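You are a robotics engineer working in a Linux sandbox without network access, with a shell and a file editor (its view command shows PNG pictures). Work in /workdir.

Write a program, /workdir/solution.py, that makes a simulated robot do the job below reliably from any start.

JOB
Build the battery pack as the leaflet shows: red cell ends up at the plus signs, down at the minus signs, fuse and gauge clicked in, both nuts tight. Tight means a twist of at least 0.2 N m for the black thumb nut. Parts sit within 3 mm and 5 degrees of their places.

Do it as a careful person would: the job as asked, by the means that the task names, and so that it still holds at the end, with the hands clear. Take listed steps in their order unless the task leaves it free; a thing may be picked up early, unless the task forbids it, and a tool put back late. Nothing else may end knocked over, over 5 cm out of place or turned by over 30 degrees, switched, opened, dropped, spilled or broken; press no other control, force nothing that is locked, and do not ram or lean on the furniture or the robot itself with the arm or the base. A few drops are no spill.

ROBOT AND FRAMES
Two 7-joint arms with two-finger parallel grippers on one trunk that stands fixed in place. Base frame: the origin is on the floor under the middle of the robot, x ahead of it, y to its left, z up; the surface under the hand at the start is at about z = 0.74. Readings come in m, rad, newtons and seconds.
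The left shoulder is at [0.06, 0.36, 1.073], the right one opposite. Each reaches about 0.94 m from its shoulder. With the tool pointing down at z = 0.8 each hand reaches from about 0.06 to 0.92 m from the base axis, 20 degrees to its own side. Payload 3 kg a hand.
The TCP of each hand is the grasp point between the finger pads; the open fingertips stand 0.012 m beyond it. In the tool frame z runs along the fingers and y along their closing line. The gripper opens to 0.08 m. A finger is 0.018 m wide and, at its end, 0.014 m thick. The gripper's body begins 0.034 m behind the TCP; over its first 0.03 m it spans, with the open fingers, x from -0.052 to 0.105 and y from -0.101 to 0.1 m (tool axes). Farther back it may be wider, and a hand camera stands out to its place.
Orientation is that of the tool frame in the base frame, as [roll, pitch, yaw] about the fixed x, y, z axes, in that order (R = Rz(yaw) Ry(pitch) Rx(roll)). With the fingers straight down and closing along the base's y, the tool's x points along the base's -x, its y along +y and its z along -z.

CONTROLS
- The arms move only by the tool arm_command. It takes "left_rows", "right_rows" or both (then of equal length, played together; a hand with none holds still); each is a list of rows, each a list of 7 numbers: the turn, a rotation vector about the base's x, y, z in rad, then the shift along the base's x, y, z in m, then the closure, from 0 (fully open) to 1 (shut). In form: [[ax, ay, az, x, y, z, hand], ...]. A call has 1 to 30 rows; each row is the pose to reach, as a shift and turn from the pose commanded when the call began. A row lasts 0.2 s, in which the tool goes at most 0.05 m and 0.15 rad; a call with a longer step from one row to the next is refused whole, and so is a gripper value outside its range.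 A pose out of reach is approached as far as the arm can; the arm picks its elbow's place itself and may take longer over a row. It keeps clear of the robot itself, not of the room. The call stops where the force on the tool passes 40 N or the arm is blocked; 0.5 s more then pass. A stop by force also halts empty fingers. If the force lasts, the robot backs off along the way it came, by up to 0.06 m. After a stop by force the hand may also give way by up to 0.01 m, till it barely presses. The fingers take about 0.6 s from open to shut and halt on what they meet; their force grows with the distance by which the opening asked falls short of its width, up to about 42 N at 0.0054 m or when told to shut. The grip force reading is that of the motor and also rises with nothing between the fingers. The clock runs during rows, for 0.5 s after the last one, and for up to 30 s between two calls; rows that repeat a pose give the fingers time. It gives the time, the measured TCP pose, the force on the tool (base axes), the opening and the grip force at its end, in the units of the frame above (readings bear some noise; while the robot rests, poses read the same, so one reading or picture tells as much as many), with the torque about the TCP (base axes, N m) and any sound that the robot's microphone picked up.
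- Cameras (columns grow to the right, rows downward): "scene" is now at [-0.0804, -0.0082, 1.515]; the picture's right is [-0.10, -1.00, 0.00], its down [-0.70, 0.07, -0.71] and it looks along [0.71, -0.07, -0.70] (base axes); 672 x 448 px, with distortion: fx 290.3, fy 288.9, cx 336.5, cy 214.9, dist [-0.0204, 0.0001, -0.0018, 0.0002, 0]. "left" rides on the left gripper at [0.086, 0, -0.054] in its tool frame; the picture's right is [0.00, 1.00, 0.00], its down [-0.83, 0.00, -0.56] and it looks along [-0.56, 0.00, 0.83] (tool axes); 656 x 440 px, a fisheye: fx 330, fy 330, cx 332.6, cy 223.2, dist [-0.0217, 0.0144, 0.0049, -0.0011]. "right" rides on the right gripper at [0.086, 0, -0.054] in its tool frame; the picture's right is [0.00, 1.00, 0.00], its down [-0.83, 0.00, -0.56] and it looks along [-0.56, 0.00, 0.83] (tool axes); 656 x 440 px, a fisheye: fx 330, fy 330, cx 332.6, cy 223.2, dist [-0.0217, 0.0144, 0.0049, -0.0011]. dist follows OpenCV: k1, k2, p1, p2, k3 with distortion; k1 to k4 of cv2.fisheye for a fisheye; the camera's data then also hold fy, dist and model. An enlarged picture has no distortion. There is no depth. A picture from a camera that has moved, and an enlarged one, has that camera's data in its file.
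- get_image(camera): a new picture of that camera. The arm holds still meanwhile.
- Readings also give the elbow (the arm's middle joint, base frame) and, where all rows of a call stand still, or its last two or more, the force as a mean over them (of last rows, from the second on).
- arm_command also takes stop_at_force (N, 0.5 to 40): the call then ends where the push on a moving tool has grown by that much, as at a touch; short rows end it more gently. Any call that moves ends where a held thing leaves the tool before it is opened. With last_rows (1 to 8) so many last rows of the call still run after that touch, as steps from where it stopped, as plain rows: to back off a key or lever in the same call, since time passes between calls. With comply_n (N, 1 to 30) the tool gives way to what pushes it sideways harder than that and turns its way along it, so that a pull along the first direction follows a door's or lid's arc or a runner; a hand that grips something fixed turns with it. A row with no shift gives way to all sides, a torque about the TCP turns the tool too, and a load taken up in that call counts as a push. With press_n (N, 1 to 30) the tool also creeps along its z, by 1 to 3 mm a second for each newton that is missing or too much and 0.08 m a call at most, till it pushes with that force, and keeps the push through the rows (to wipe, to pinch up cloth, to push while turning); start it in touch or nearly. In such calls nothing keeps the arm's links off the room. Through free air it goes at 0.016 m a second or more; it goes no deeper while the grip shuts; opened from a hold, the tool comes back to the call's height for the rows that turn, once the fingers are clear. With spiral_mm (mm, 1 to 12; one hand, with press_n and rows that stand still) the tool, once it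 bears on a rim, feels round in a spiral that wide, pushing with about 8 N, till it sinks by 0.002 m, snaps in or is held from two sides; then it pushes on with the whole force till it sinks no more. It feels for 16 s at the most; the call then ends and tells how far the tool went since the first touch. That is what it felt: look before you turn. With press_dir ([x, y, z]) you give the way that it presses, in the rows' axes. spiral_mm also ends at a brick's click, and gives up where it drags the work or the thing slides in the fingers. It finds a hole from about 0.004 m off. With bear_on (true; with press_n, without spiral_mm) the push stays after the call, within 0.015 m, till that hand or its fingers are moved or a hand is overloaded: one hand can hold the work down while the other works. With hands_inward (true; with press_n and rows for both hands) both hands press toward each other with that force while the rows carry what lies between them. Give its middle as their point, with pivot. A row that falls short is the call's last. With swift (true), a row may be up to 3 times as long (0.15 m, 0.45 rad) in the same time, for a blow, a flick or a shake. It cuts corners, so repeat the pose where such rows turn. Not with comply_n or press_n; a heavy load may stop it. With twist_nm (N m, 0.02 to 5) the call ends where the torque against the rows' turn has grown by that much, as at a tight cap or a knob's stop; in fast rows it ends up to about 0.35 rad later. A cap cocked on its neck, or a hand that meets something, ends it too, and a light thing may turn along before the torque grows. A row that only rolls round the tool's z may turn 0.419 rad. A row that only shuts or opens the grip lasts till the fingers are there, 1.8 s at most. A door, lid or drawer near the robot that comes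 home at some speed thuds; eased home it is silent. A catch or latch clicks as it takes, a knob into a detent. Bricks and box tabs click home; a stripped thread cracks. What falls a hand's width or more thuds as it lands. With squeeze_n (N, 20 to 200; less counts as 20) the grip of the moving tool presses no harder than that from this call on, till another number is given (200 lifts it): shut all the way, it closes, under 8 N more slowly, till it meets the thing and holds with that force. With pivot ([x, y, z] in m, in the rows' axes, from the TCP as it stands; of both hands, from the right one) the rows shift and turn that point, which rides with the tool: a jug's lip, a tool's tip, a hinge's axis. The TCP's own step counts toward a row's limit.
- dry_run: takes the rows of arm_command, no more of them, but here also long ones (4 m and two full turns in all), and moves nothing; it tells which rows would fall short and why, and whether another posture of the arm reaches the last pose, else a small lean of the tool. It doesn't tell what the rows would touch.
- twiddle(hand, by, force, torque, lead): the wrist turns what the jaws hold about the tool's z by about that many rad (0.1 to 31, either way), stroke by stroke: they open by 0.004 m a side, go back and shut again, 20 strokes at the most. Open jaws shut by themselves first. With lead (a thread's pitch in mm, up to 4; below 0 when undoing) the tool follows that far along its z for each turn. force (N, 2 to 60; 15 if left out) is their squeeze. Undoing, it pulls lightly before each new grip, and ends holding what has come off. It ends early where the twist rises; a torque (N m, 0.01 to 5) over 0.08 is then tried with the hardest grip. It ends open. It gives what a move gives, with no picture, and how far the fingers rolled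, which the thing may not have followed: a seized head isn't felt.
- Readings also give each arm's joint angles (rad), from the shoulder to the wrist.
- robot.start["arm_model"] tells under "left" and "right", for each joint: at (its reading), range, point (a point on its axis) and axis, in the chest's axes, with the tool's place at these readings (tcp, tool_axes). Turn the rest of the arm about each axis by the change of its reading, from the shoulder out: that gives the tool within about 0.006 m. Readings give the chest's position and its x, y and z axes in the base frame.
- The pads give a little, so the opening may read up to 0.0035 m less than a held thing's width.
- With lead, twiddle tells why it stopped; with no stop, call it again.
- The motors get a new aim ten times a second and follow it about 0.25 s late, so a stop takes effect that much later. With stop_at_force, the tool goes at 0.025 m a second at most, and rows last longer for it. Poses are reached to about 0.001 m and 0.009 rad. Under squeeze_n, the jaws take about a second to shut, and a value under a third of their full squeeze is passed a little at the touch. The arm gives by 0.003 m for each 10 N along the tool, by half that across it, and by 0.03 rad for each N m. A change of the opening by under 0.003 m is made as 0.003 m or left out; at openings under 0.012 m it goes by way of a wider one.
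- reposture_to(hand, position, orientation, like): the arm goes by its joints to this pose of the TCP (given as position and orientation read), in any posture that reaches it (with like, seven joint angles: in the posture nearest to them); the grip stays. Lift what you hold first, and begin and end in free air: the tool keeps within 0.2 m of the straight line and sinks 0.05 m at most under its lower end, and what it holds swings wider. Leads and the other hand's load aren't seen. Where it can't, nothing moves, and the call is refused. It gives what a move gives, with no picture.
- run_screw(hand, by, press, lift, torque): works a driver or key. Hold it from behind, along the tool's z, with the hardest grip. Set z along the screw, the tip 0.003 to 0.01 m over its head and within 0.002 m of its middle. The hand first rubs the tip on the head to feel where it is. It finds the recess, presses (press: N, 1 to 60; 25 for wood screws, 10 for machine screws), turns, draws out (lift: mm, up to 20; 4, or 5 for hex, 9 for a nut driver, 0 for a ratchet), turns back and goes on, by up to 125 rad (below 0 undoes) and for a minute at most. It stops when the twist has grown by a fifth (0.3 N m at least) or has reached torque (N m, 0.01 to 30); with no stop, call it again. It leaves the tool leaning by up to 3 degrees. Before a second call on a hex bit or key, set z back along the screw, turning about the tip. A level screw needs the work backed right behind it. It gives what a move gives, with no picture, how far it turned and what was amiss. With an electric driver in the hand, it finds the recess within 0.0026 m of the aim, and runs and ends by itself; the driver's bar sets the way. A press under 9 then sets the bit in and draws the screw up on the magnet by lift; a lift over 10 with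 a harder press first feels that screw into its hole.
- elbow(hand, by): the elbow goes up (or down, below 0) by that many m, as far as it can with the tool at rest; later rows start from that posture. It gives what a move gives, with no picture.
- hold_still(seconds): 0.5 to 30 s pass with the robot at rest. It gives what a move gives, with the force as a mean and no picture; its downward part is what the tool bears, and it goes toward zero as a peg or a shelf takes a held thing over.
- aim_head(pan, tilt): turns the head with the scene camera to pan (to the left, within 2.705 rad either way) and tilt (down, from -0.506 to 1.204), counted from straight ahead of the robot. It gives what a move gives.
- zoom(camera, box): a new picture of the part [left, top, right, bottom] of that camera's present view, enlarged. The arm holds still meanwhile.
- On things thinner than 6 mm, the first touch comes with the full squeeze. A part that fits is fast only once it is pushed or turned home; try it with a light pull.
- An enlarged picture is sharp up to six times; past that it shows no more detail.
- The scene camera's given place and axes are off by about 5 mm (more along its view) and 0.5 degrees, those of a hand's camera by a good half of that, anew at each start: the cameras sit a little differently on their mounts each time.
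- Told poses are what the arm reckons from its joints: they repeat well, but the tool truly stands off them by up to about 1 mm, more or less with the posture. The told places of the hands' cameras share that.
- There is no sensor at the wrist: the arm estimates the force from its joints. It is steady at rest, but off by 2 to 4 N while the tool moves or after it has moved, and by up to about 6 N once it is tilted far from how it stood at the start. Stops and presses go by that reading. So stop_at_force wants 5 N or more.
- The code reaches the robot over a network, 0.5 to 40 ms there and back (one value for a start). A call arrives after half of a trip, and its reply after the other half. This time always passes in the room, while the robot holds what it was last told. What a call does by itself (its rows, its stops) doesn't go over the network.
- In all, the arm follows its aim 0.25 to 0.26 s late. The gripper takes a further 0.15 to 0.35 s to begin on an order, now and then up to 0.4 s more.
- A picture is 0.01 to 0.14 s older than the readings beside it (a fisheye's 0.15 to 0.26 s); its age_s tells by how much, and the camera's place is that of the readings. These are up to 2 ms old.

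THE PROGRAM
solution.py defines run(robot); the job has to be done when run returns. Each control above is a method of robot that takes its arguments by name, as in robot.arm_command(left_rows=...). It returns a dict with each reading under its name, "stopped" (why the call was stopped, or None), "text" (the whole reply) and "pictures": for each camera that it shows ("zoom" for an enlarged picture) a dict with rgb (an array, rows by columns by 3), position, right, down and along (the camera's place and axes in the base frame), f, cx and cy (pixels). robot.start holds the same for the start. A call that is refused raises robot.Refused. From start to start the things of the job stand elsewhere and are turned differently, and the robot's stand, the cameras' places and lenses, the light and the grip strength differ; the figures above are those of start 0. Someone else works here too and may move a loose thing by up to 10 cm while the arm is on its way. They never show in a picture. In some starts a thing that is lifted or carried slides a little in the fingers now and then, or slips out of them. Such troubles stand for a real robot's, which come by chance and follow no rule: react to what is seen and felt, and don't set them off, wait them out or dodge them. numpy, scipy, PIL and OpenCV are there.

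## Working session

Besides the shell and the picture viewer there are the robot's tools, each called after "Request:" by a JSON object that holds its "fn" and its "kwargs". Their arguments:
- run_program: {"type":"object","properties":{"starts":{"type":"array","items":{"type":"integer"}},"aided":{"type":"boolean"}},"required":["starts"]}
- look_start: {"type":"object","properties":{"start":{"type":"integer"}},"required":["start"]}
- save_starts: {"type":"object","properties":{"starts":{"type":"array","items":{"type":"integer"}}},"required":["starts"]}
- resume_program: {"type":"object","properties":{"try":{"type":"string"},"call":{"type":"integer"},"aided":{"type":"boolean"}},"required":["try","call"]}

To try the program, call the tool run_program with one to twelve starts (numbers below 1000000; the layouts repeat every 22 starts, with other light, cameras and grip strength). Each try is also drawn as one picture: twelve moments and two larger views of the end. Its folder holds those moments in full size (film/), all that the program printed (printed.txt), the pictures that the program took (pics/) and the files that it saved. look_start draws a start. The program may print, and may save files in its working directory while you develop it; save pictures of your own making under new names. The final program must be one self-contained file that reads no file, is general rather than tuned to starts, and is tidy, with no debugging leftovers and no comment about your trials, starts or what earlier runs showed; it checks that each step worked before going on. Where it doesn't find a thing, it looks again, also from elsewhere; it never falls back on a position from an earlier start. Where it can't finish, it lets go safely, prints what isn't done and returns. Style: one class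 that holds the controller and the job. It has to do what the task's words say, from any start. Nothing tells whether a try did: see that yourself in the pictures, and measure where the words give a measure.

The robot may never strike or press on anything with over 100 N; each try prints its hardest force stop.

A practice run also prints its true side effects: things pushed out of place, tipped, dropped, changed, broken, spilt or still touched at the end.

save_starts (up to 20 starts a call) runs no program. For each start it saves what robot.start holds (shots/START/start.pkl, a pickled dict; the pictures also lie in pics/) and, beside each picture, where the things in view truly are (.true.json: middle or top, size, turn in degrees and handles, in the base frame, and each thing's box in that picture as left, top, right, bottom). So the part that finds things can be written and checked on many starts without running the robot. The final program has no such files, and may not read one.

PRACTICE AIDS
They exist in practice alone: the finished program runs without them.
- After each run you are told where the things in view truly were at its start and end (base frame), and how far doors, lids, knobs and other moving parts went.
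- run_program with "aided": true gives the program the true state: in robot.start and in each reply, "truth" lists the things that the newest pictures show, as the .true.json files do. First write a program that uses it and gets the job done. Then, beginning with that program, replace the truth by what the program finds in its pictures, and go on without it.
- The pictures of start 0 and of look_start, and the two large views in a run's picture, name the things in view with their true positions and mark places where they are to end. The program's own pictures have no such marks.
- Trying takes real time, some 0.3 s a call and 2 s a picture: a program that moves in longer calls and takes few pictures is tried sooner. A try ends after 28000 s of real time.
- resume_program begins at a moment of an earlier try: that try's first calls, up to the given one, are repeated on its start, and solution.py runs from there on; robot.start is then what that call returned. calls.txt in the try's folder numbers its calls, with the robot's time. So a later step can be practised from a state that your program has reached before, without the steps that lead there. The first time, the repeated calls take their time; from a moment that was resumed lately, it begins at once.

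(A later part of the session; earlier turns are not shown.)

View /workdir/v/a.png

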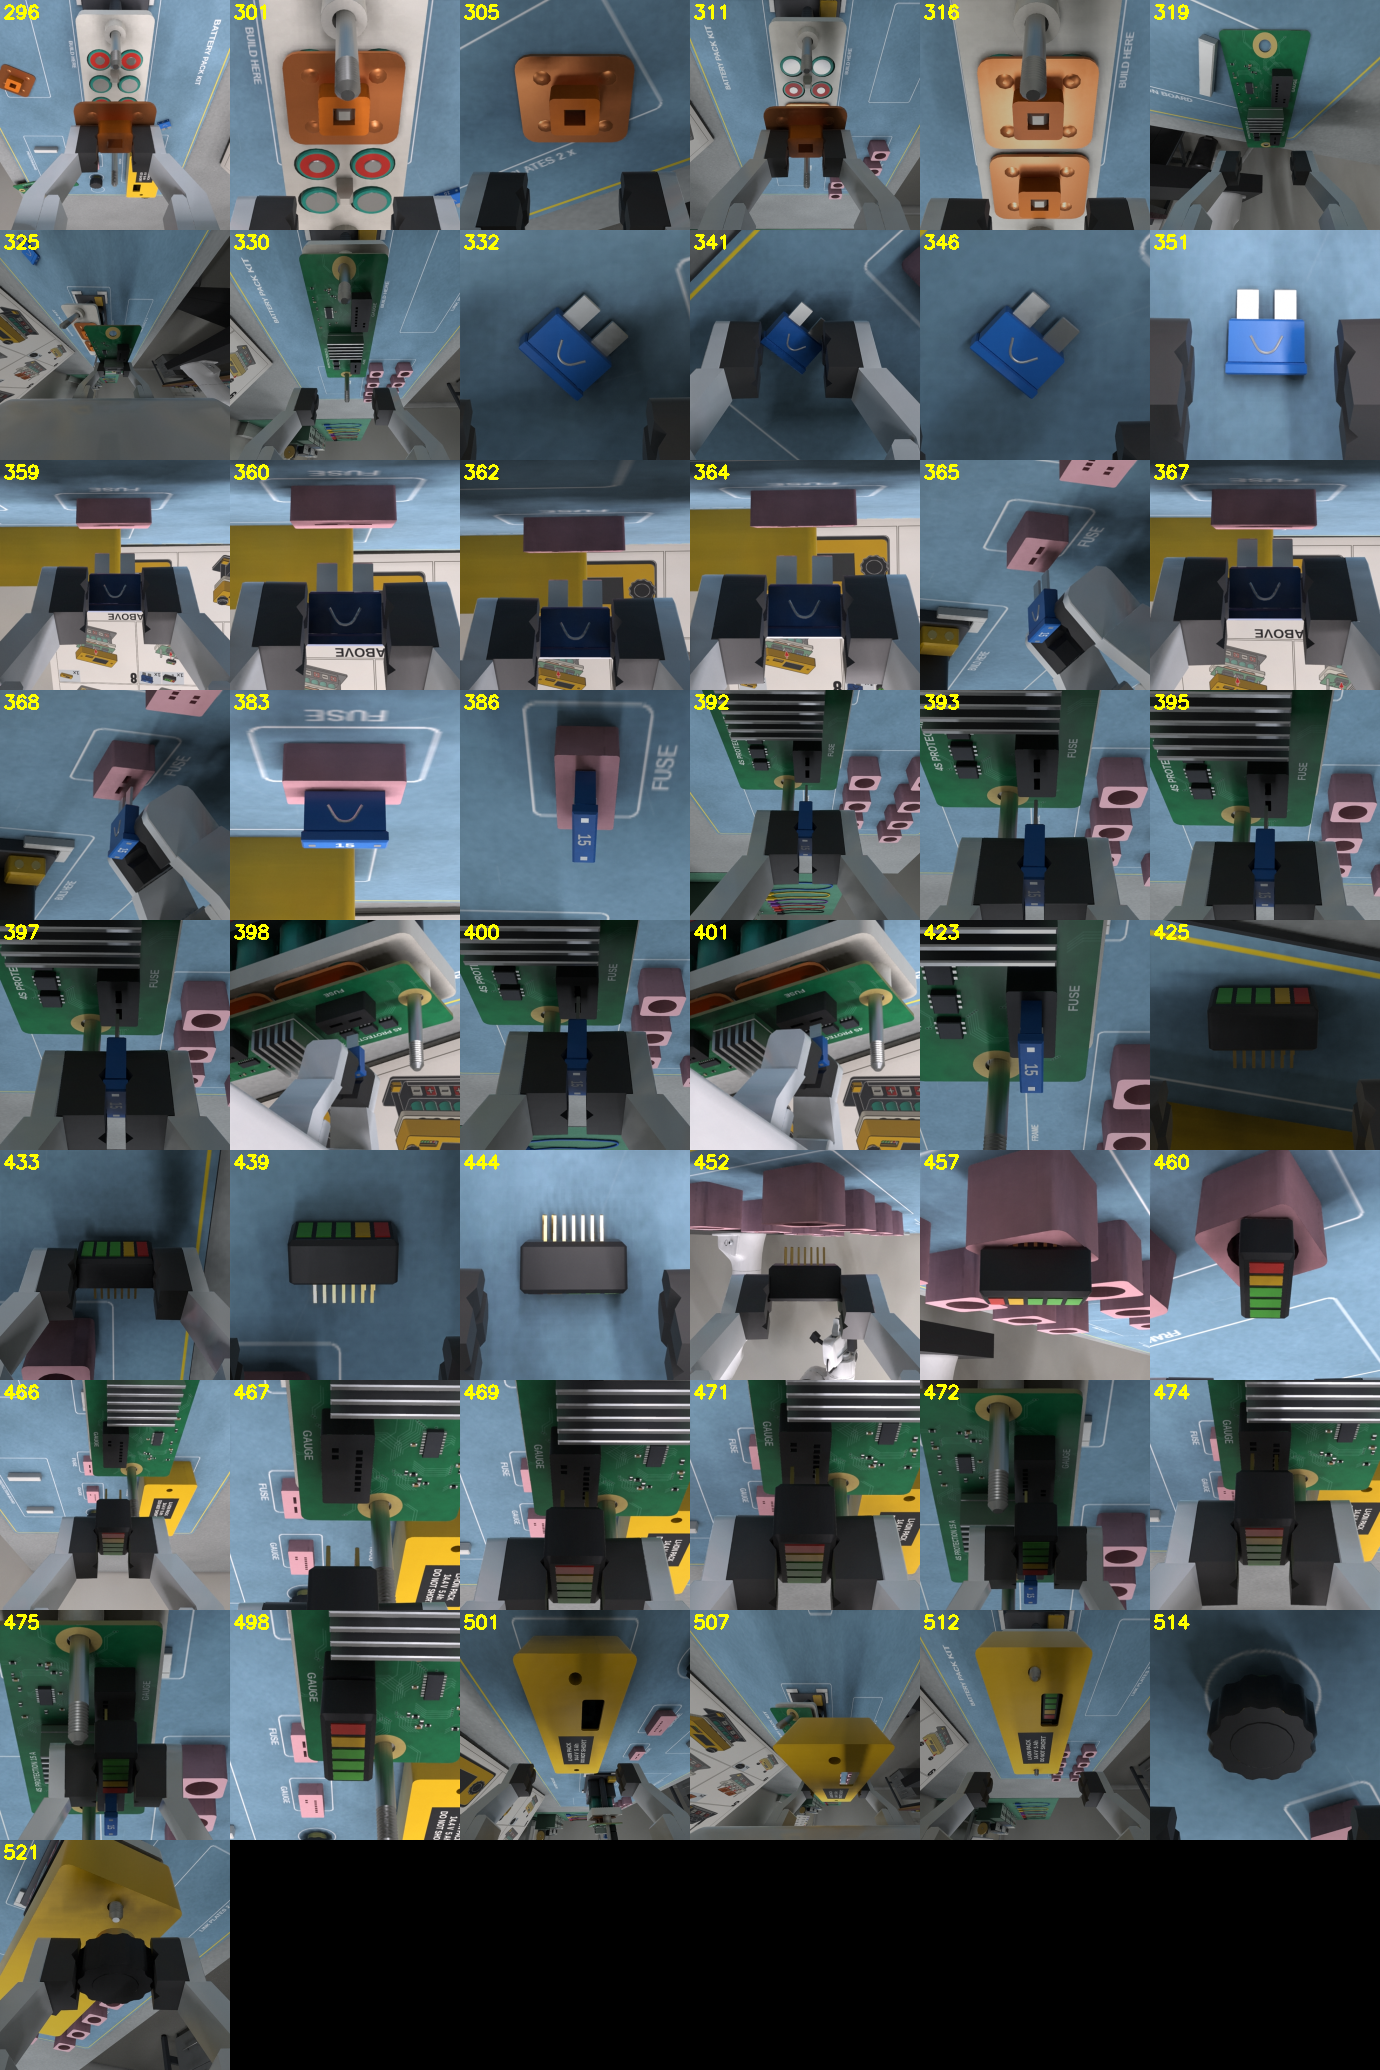

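```bash
cd /workdir && grep -n -i "click\|twist\|torque" solution.py | head -50; for d in runs/070_start*; do echo "$d: $(cmp -s $d/solution.py solution.py && echo same) | $(tr '\n' '|' < $d/printed.txt | cut -c1-420)"; done
```

```text
229:FASTENERS = ("fuse", "gauge", "nut")     # these are home only once they have clicked or are tight
563:        how far it is from full stretch, and the wrist's bend (a sine), roll and twist (in degrees)."""
581:        twist = np.arctan2(-(offset * tools[:, :3, 1]).sum(1), -(offset * tools[:, :3, 0]).sum(1))
582:        twist = abs(wrapped(twist + self.SIDES[hand] * 45 * DEG))
583:        return balls, REACH - np.linalg.norm(wrist, axis=1), bend, roll / DEG, twist / DEG
591:        balls, spare, bend, roll, twist = self.posture(hand, tools)
595:                + (roll / 85) ** 2 + (roll / 65) ** 8 + 0.3 * (twist / 150) ** 4 + ((twist + roll / 2) / 162) ** 20)
596:        able = (spare > margin) & (room > margin) & (bend > -0.48) & (roll < 70) & (twist < 152)
1894:            stop = self.play(hand, poses[1:], twist_nm=0.3 if turned < 360 * (THREAD + 2.3) else 0.23)
1897:            stalls.append("torque" in str(stop) and ARC[reached] < 40)
1909:        """Gives a seated nut its last strokes, which aim well over the twist asked for, as that is read roughly.
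1914:            self.play(hand, poses[1:], twist_nm=0.5)
runs/070_start144: same | the fuse slipped out of the fingers|the fuse slipped out of the fingers|The pack is built.|
runs/070_start145: same | the fuse slipped out of the fingers|The pack is built.|
runs/070_start146: same | the cell slipped out of the fingers|the cell slipped out of the fingers|the fuse has turned too far in the fingers|the fuse has turned too far in the fingers|the fuse has turned too far in the fingers|the fuse slipped out of the fingers|The pack is built.|
runs/070_start147: same | The pack is built.|
runs/070_start148: same | the cell slipped out of the fingers|The pack is built.|
runs/070_start149: same | The pack is built.|
runs/070_start150: same | the cell slipped out of the fingers|the nut slipped out of the fingers|The pack is built.|
runs/070_start151: same | the cell slipped out of the fingers|the board slipped out of the fingers|the fuse slipped out of the fingers|The pack is built.|
runs/070_start152: same | The pack is built.|
runs/070_start153: same | The pack is built.|
runs/070_start154: same | the cell slipped out of the fingers|The pack is built.|
runs/070_start155: same | The pack is built.|
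```

```bash
cd /workdir && grep -n -i "heard\|sound\|\"text\"" solution.py | head; sed -n 1770,1935p solution.py
```

```text
1827:            if stop or self.now.get("heard"):
1834:        return "snap" in str(self.now.get("heard")) if firmly else self.tool(hand)[2, 3] < home[2, 3] + 1.5 * MM
                    eye["centre"] = 328 - self.pixels(eye, seat[:3, 3])
                    doubt = np.linalg.inv(known + self.insight(model, place, eye, others))
                    slots = self.outline(self.models["socket"], seat, eye, others + [(model, place)])
                    options.append((0.15 * cost + 0.5 * np.log(np.trace(tips @ doubt @ tips.T)) - slots["seen"], tool))
        for _, tool in sorted(options, key=lambda option: option[0])[:20]:
            poses = self.route(other, tool, relief, 0.08)
            if poses and self.distance(other, np.array(poses)).min() > 0.04:
                self.closure[other] = 0.0
                self.follow(other, poses)
                return True
        return False

    def line_up(self, hand, base, socket, hands):
        """Measures the held plug and the thing it goes into with these hands' cameras.

        Returns the tool's pose at which the plug is home."""
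        part, grip = self.held[hand]
        model, tool, about = self.models[part["kind"]], self.tool(hand), pose((base["place"] @ socket)[:3, 3])
        views = [self.snap(eye, about[:3, 3] + 6 * MM * Z, 0.028) for eye in hands]
        plug = tool @ inverse(grip)

        def scene(values):
            sights = []
            for view in views:
                error = nudged(pose(), values[12:] * (view["hand"] != hand), about)
                below = (self.models[base["kind"]], error @ nudged(base["place"], values[:6], about))
                above = (model, error @ nudged(plug, values[6:12]))
                fingers = [(screen, error @ where) for screen, where in views[0]["screens"]]
                sights += [(*below, view, [above, self.item(self.the("holder"))] + fingers),
                           (*above, view, [below] + fingers)]
            return sights

        spread = spreads((1, 1, 1, 0.5, 0.5, 0.5, 1.5, 1.5, 1.5, 3, 3, 3, 1.5, 1.5, 1.5, 0.2, 0.2, 0.2))
        sight, best = unit(plug[:3, 3] - views[0]["pose"][:3, 3]), (0.0, np.zeros(18))
        for pitch, slide in product((0, 10, -10), (0, 3, -3, 6, -6)) if len(views) > 1 else [(0, 0)]:
            if best[0] < 0.75:
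                guess = nudged(shifted(plug, slide * MM * sight), pitch * DEG * np.append(0 * Y, Y), tool)
                start = np.pad(np.append((guess - plug)[:3, 3], turn_of(guess @ inverse(plug))), 6)
                values, share = self.adjust(scene, spread, np.array([3, 2, 1.4, 1, 0.6, 0.4, 0.4]) * MM, start)
                shares = [self.fit(model, place, [view], others, [0.05] * 6, 0.4)[1]
                          for _, place, view, others in scene(values)[1::2]]
                best = max(best, (np.mean(shares) * (share > 0.4) - 10 * np.linalg.norm(values[6:9]), values),
                           key=lambda fit: fit[0])
        self.held[hand] = (part, inverse(nudged(plug, best[1][6:12])) @ tool)
        base["place"] = nudged(base["place"], best[1][:6], about)
        return base["place"] @ socket @ self.held[hand][1]

    def feed(self, hand, home, start, firmly):
        """Steps the tool straight down toward home; firmly, until the plug snaps in. Returns whether it is in.

        The board rocks if the push strays toward its front, so the arm's sideways give is made good at each step."""
        give = 0.15 * MM * (Z + home[:3, 2] * home[2, 2]) * [1, 1, 0]
        unloaded, trim = self.force(hand)[2], (self.aim[hand] - home)[:3, 3] * [1, 1, 0]
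        height, load, off, free = start, 0.0, self.tool(hand)[:3, 3] - home[:3, 3], start
        while load < (24 if firmly else 4) and height > (-22 if firmly else -0.5) * MM:
            trim += 0.5 * (0.4 * MM * self.holder[:3, 1] * (firmly and load > 3) - off) * [1, 1, 0]
            stop = self.play(hand, [shifted(home, trim + height * Z - give * max(0, load - 2))] * 2)
            if stop or self.now.get("heard"):
                break
            load, off = self.force(hand)[2] - unloaded, self.tool(hand)[:3, 3] - home[:3, 3]
            height -= (0.8 if load < 5 else 1.3) * MM
            free = off[2] if load < 5.5 else free
            if load > 14 and free - off[2] < 0.5 * MM:
                break
        return "snap" in str(self.now.get("heard")) if firmly else self.tool(hand)[2, 3] < home[2, 3] + 1.5 * MM

    def plug(self, hand, base, socket):
        """Puts the held plug into the board or the stand, at the place socket in that thing's frame."""
        kind, firmly = self.held[hand][0]["kind"], base["kind"] == "board"
        clear = (10 if firmly else 7) * MM
        self.hover(hand, base["place"] @ socket)
        self.glide(hand, shifted(self.line_up(hand, base, socket, [hand]), (clear + 4 * MM) * Z), 0.01, rest=2)
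        hands = [hand] + [self.OTHER[hand]] * self.watch(hand, base["place"] @ socket)
        for _ in range(4):
            for _ in range(2):
                home = self.line_up(hand, base, socket, hands)
                self.glide(hand, shifted(home, clear * Z), 5 * MM, rest=2)
                self.settle(hand)
            if self.feed(hand, home, clear - 0.8 * MM, firmly):
                return
            self.glide(hand, shifted(home, clear * Z), 2 * MM, rest=2)
        raise RuntimeError(f"the {kind} does not go into the {base['kind']}")

    # ------------------------------------------------------------ screwing on

    @staticmethod
    def helix(tools, turned):
        """The poses of a stroke that begins when the nut has gone so many degrees down its thread."""
        return shifted(tools, -np.outer(np.clip((turned + ARC) / 360, 0, THREAD - 1), MM * Z))

    def start_nut(self, hand, place):
        """Sets the held nut on its post; returns the tool's poses for a stroke about that."""
        view, height = self.hover(hand, place @ spun(STROKE / 2))
        place = self.drift(hand, view, self.item(self.the("holder")), place[:3, 3]) @ place
        tools = place @ spun(STROKE / 2 - ARC) @ self.held[hand][1]
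        self.glide(hand, shifted(tools[0], height * Z), 0.02, rest=1)
        self.settle(hand)
        for _ in range(2):
            above = self.lower(hand, shifted(tools[0], -4 * MM * Z), MM, 5) - 4 * MM
            if above < MM:
                break
        if above < -2.5 * MM:
            raise RuntimeError("the nut has missed its post")
        return shifted(tools, (above - 0.8 * MM) * Z)

    def regrip(self, hand, poses, opening):
        """Opens the jaws round a nut, goes along the poses and shuts them on it again."""
        self.let_go(hand, opening)
        self.play(hand, poses)
        self.set_jaws(hand, 0)
        if self.opening(hand) < 0.02:
            self.set_jaws(hand, opening)
            raise RuntimeError("the nut has fallen off its post")

    def progress(self, hand, poses):
        """Which of these poses the tool is nearest to."""
        return np.linalg.norm(poses - self.tool(hand), axis=(1, 2)).argmin()

    def screw_on(self, hand, place, opening):
        """Turns the held nut onto its post, stroke by stroke, until it is tight; one that binds is taken off."""
        tools = self.start_nut(hand, shifted(place, THREAD * MM * Z))
        held, turned, stalls = self.held[hand], 0.0, []
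        for _ in range(46):
            poses = self.helix(tools, turned)
            stop = self.play(hand, poses[1:], twist_nm=0.3 if turned < 360 * (THREAD + 2.3) else 0.23)
            reached = self.progress(hand, poses)
            turned += ARC[reached]
            stalls.append("torque" in str(stop) and ARC[reached] < 40)
            stalled = sum(stalls[-7:] if turned > 360 * THREAD else stalls[-3:]) >= 3
            if stalled:
                break
            self.regrip(hand, poses[reached::-1], opening)
        if not stalled or turned < 360 * (THREAD - 1):
            self.unscrew(hand, tools, turned, opening)
            self.held[hand] = held
            raise RuntimeError("the nut did not run down its thread")
        self.tighten(hand, poses, opening)

    def tighten(self, hand, poses, opening):
        """Gives a seated nut its last strokes, which aim well over the twist asked for, as that is read roughly.

        Weak jaws slip round the nut sooner, so they take more strokes."""
        for _ in range(3 if self.now[hand + "_grip_force"] > 35 else 8):
            self.regrip(hand, poses[self.progress(hand, poses)::-1], opening)
            self.play(hand, poses[1:], twist_nm=0.5)

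    def unscrew(self, hand, tools, turned, opening):
        """Turns a nut back until it follows a light pull."""
        for stroke in range(1, 33):
            left = min(turned, 360 * THREAD) - stroke * STROKE
            poses = self.helix(tools, left)
            self.regrip(hand, poses[self.progress(hand, poses):], opening)
            self.play(hand, poses[-2::-1])
            if left < 30 and not self.glide(hand, shifted(tools[0], 0.012 * Z), MM, stop_at_force=6):
                return
        self.set_jaws(hand, opening)
        raise TimeoutError("a nut is stuck on its post")

    # ------------------------------------------------------------ the job

    def steps(self, base):
        """The leaflet's steps as (name, kind, seats), for a holder that stands at base."""
        bases = dict.fromkeys(SEATS, base) | dict(holder=self.holder)
        return [(name, kind, [bases[kind] @ pose(np.append(at, SEATS[kind]) * MM) @ stand for at in places])
                for name, kind, places, stand in STEPS]
```

```bash
cd /workdir && tail -25 runs/070_start155/calls.txt | cut -c1-260; grep -c -i click runs/070_start*/calls.txt
```

```text
751 1411.8 s arm_command
752 1412.9 s arm_command
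753 1416.7 s arm_command
754 1417.6 s arm_command
755 1420.7 s arm_command
756 1421.9 s arm_command
757 1426.4 s arm_command
758 1428.3 s arm_command
759 1431.4 s arm_command
760 1432.5 s arm_command
761 1437.9 s arm_command
762 1439.4 s arm_command
763 1442.6 s arm_command
764 1443.5 s arm_command
765 1446.8 s arm_command
766 1448.0 s arm_command
767 1451.1 s arm_command
768 1452.2 s arm_command
769 1456.4 s arm_command
770 1457.5 s arm_command
771 1459.2 s arm_command
772 1459.3 s zoom
773 1463.4 s arm_command
774 1464.4 s elbow
775 1465.5 s arm_command
runs/070_start144/calls.txt:0
runs/070_start145/calls.txt:0
runs/070_start146/calls.txt:0
runs/070_start147/calls.txt:0
runs/070_start148/calls.txt:0
runs/070_start149/calls.txt:0
runs/070_start150/calls.txt:0
runs/070_start151/calls.txt:0
runs/070_start152/calls.txt:0
runs/070_start153/calls.txt:0
runs/070_start154/calls.txt:0
runs/070_start155/calls.txt:0
```

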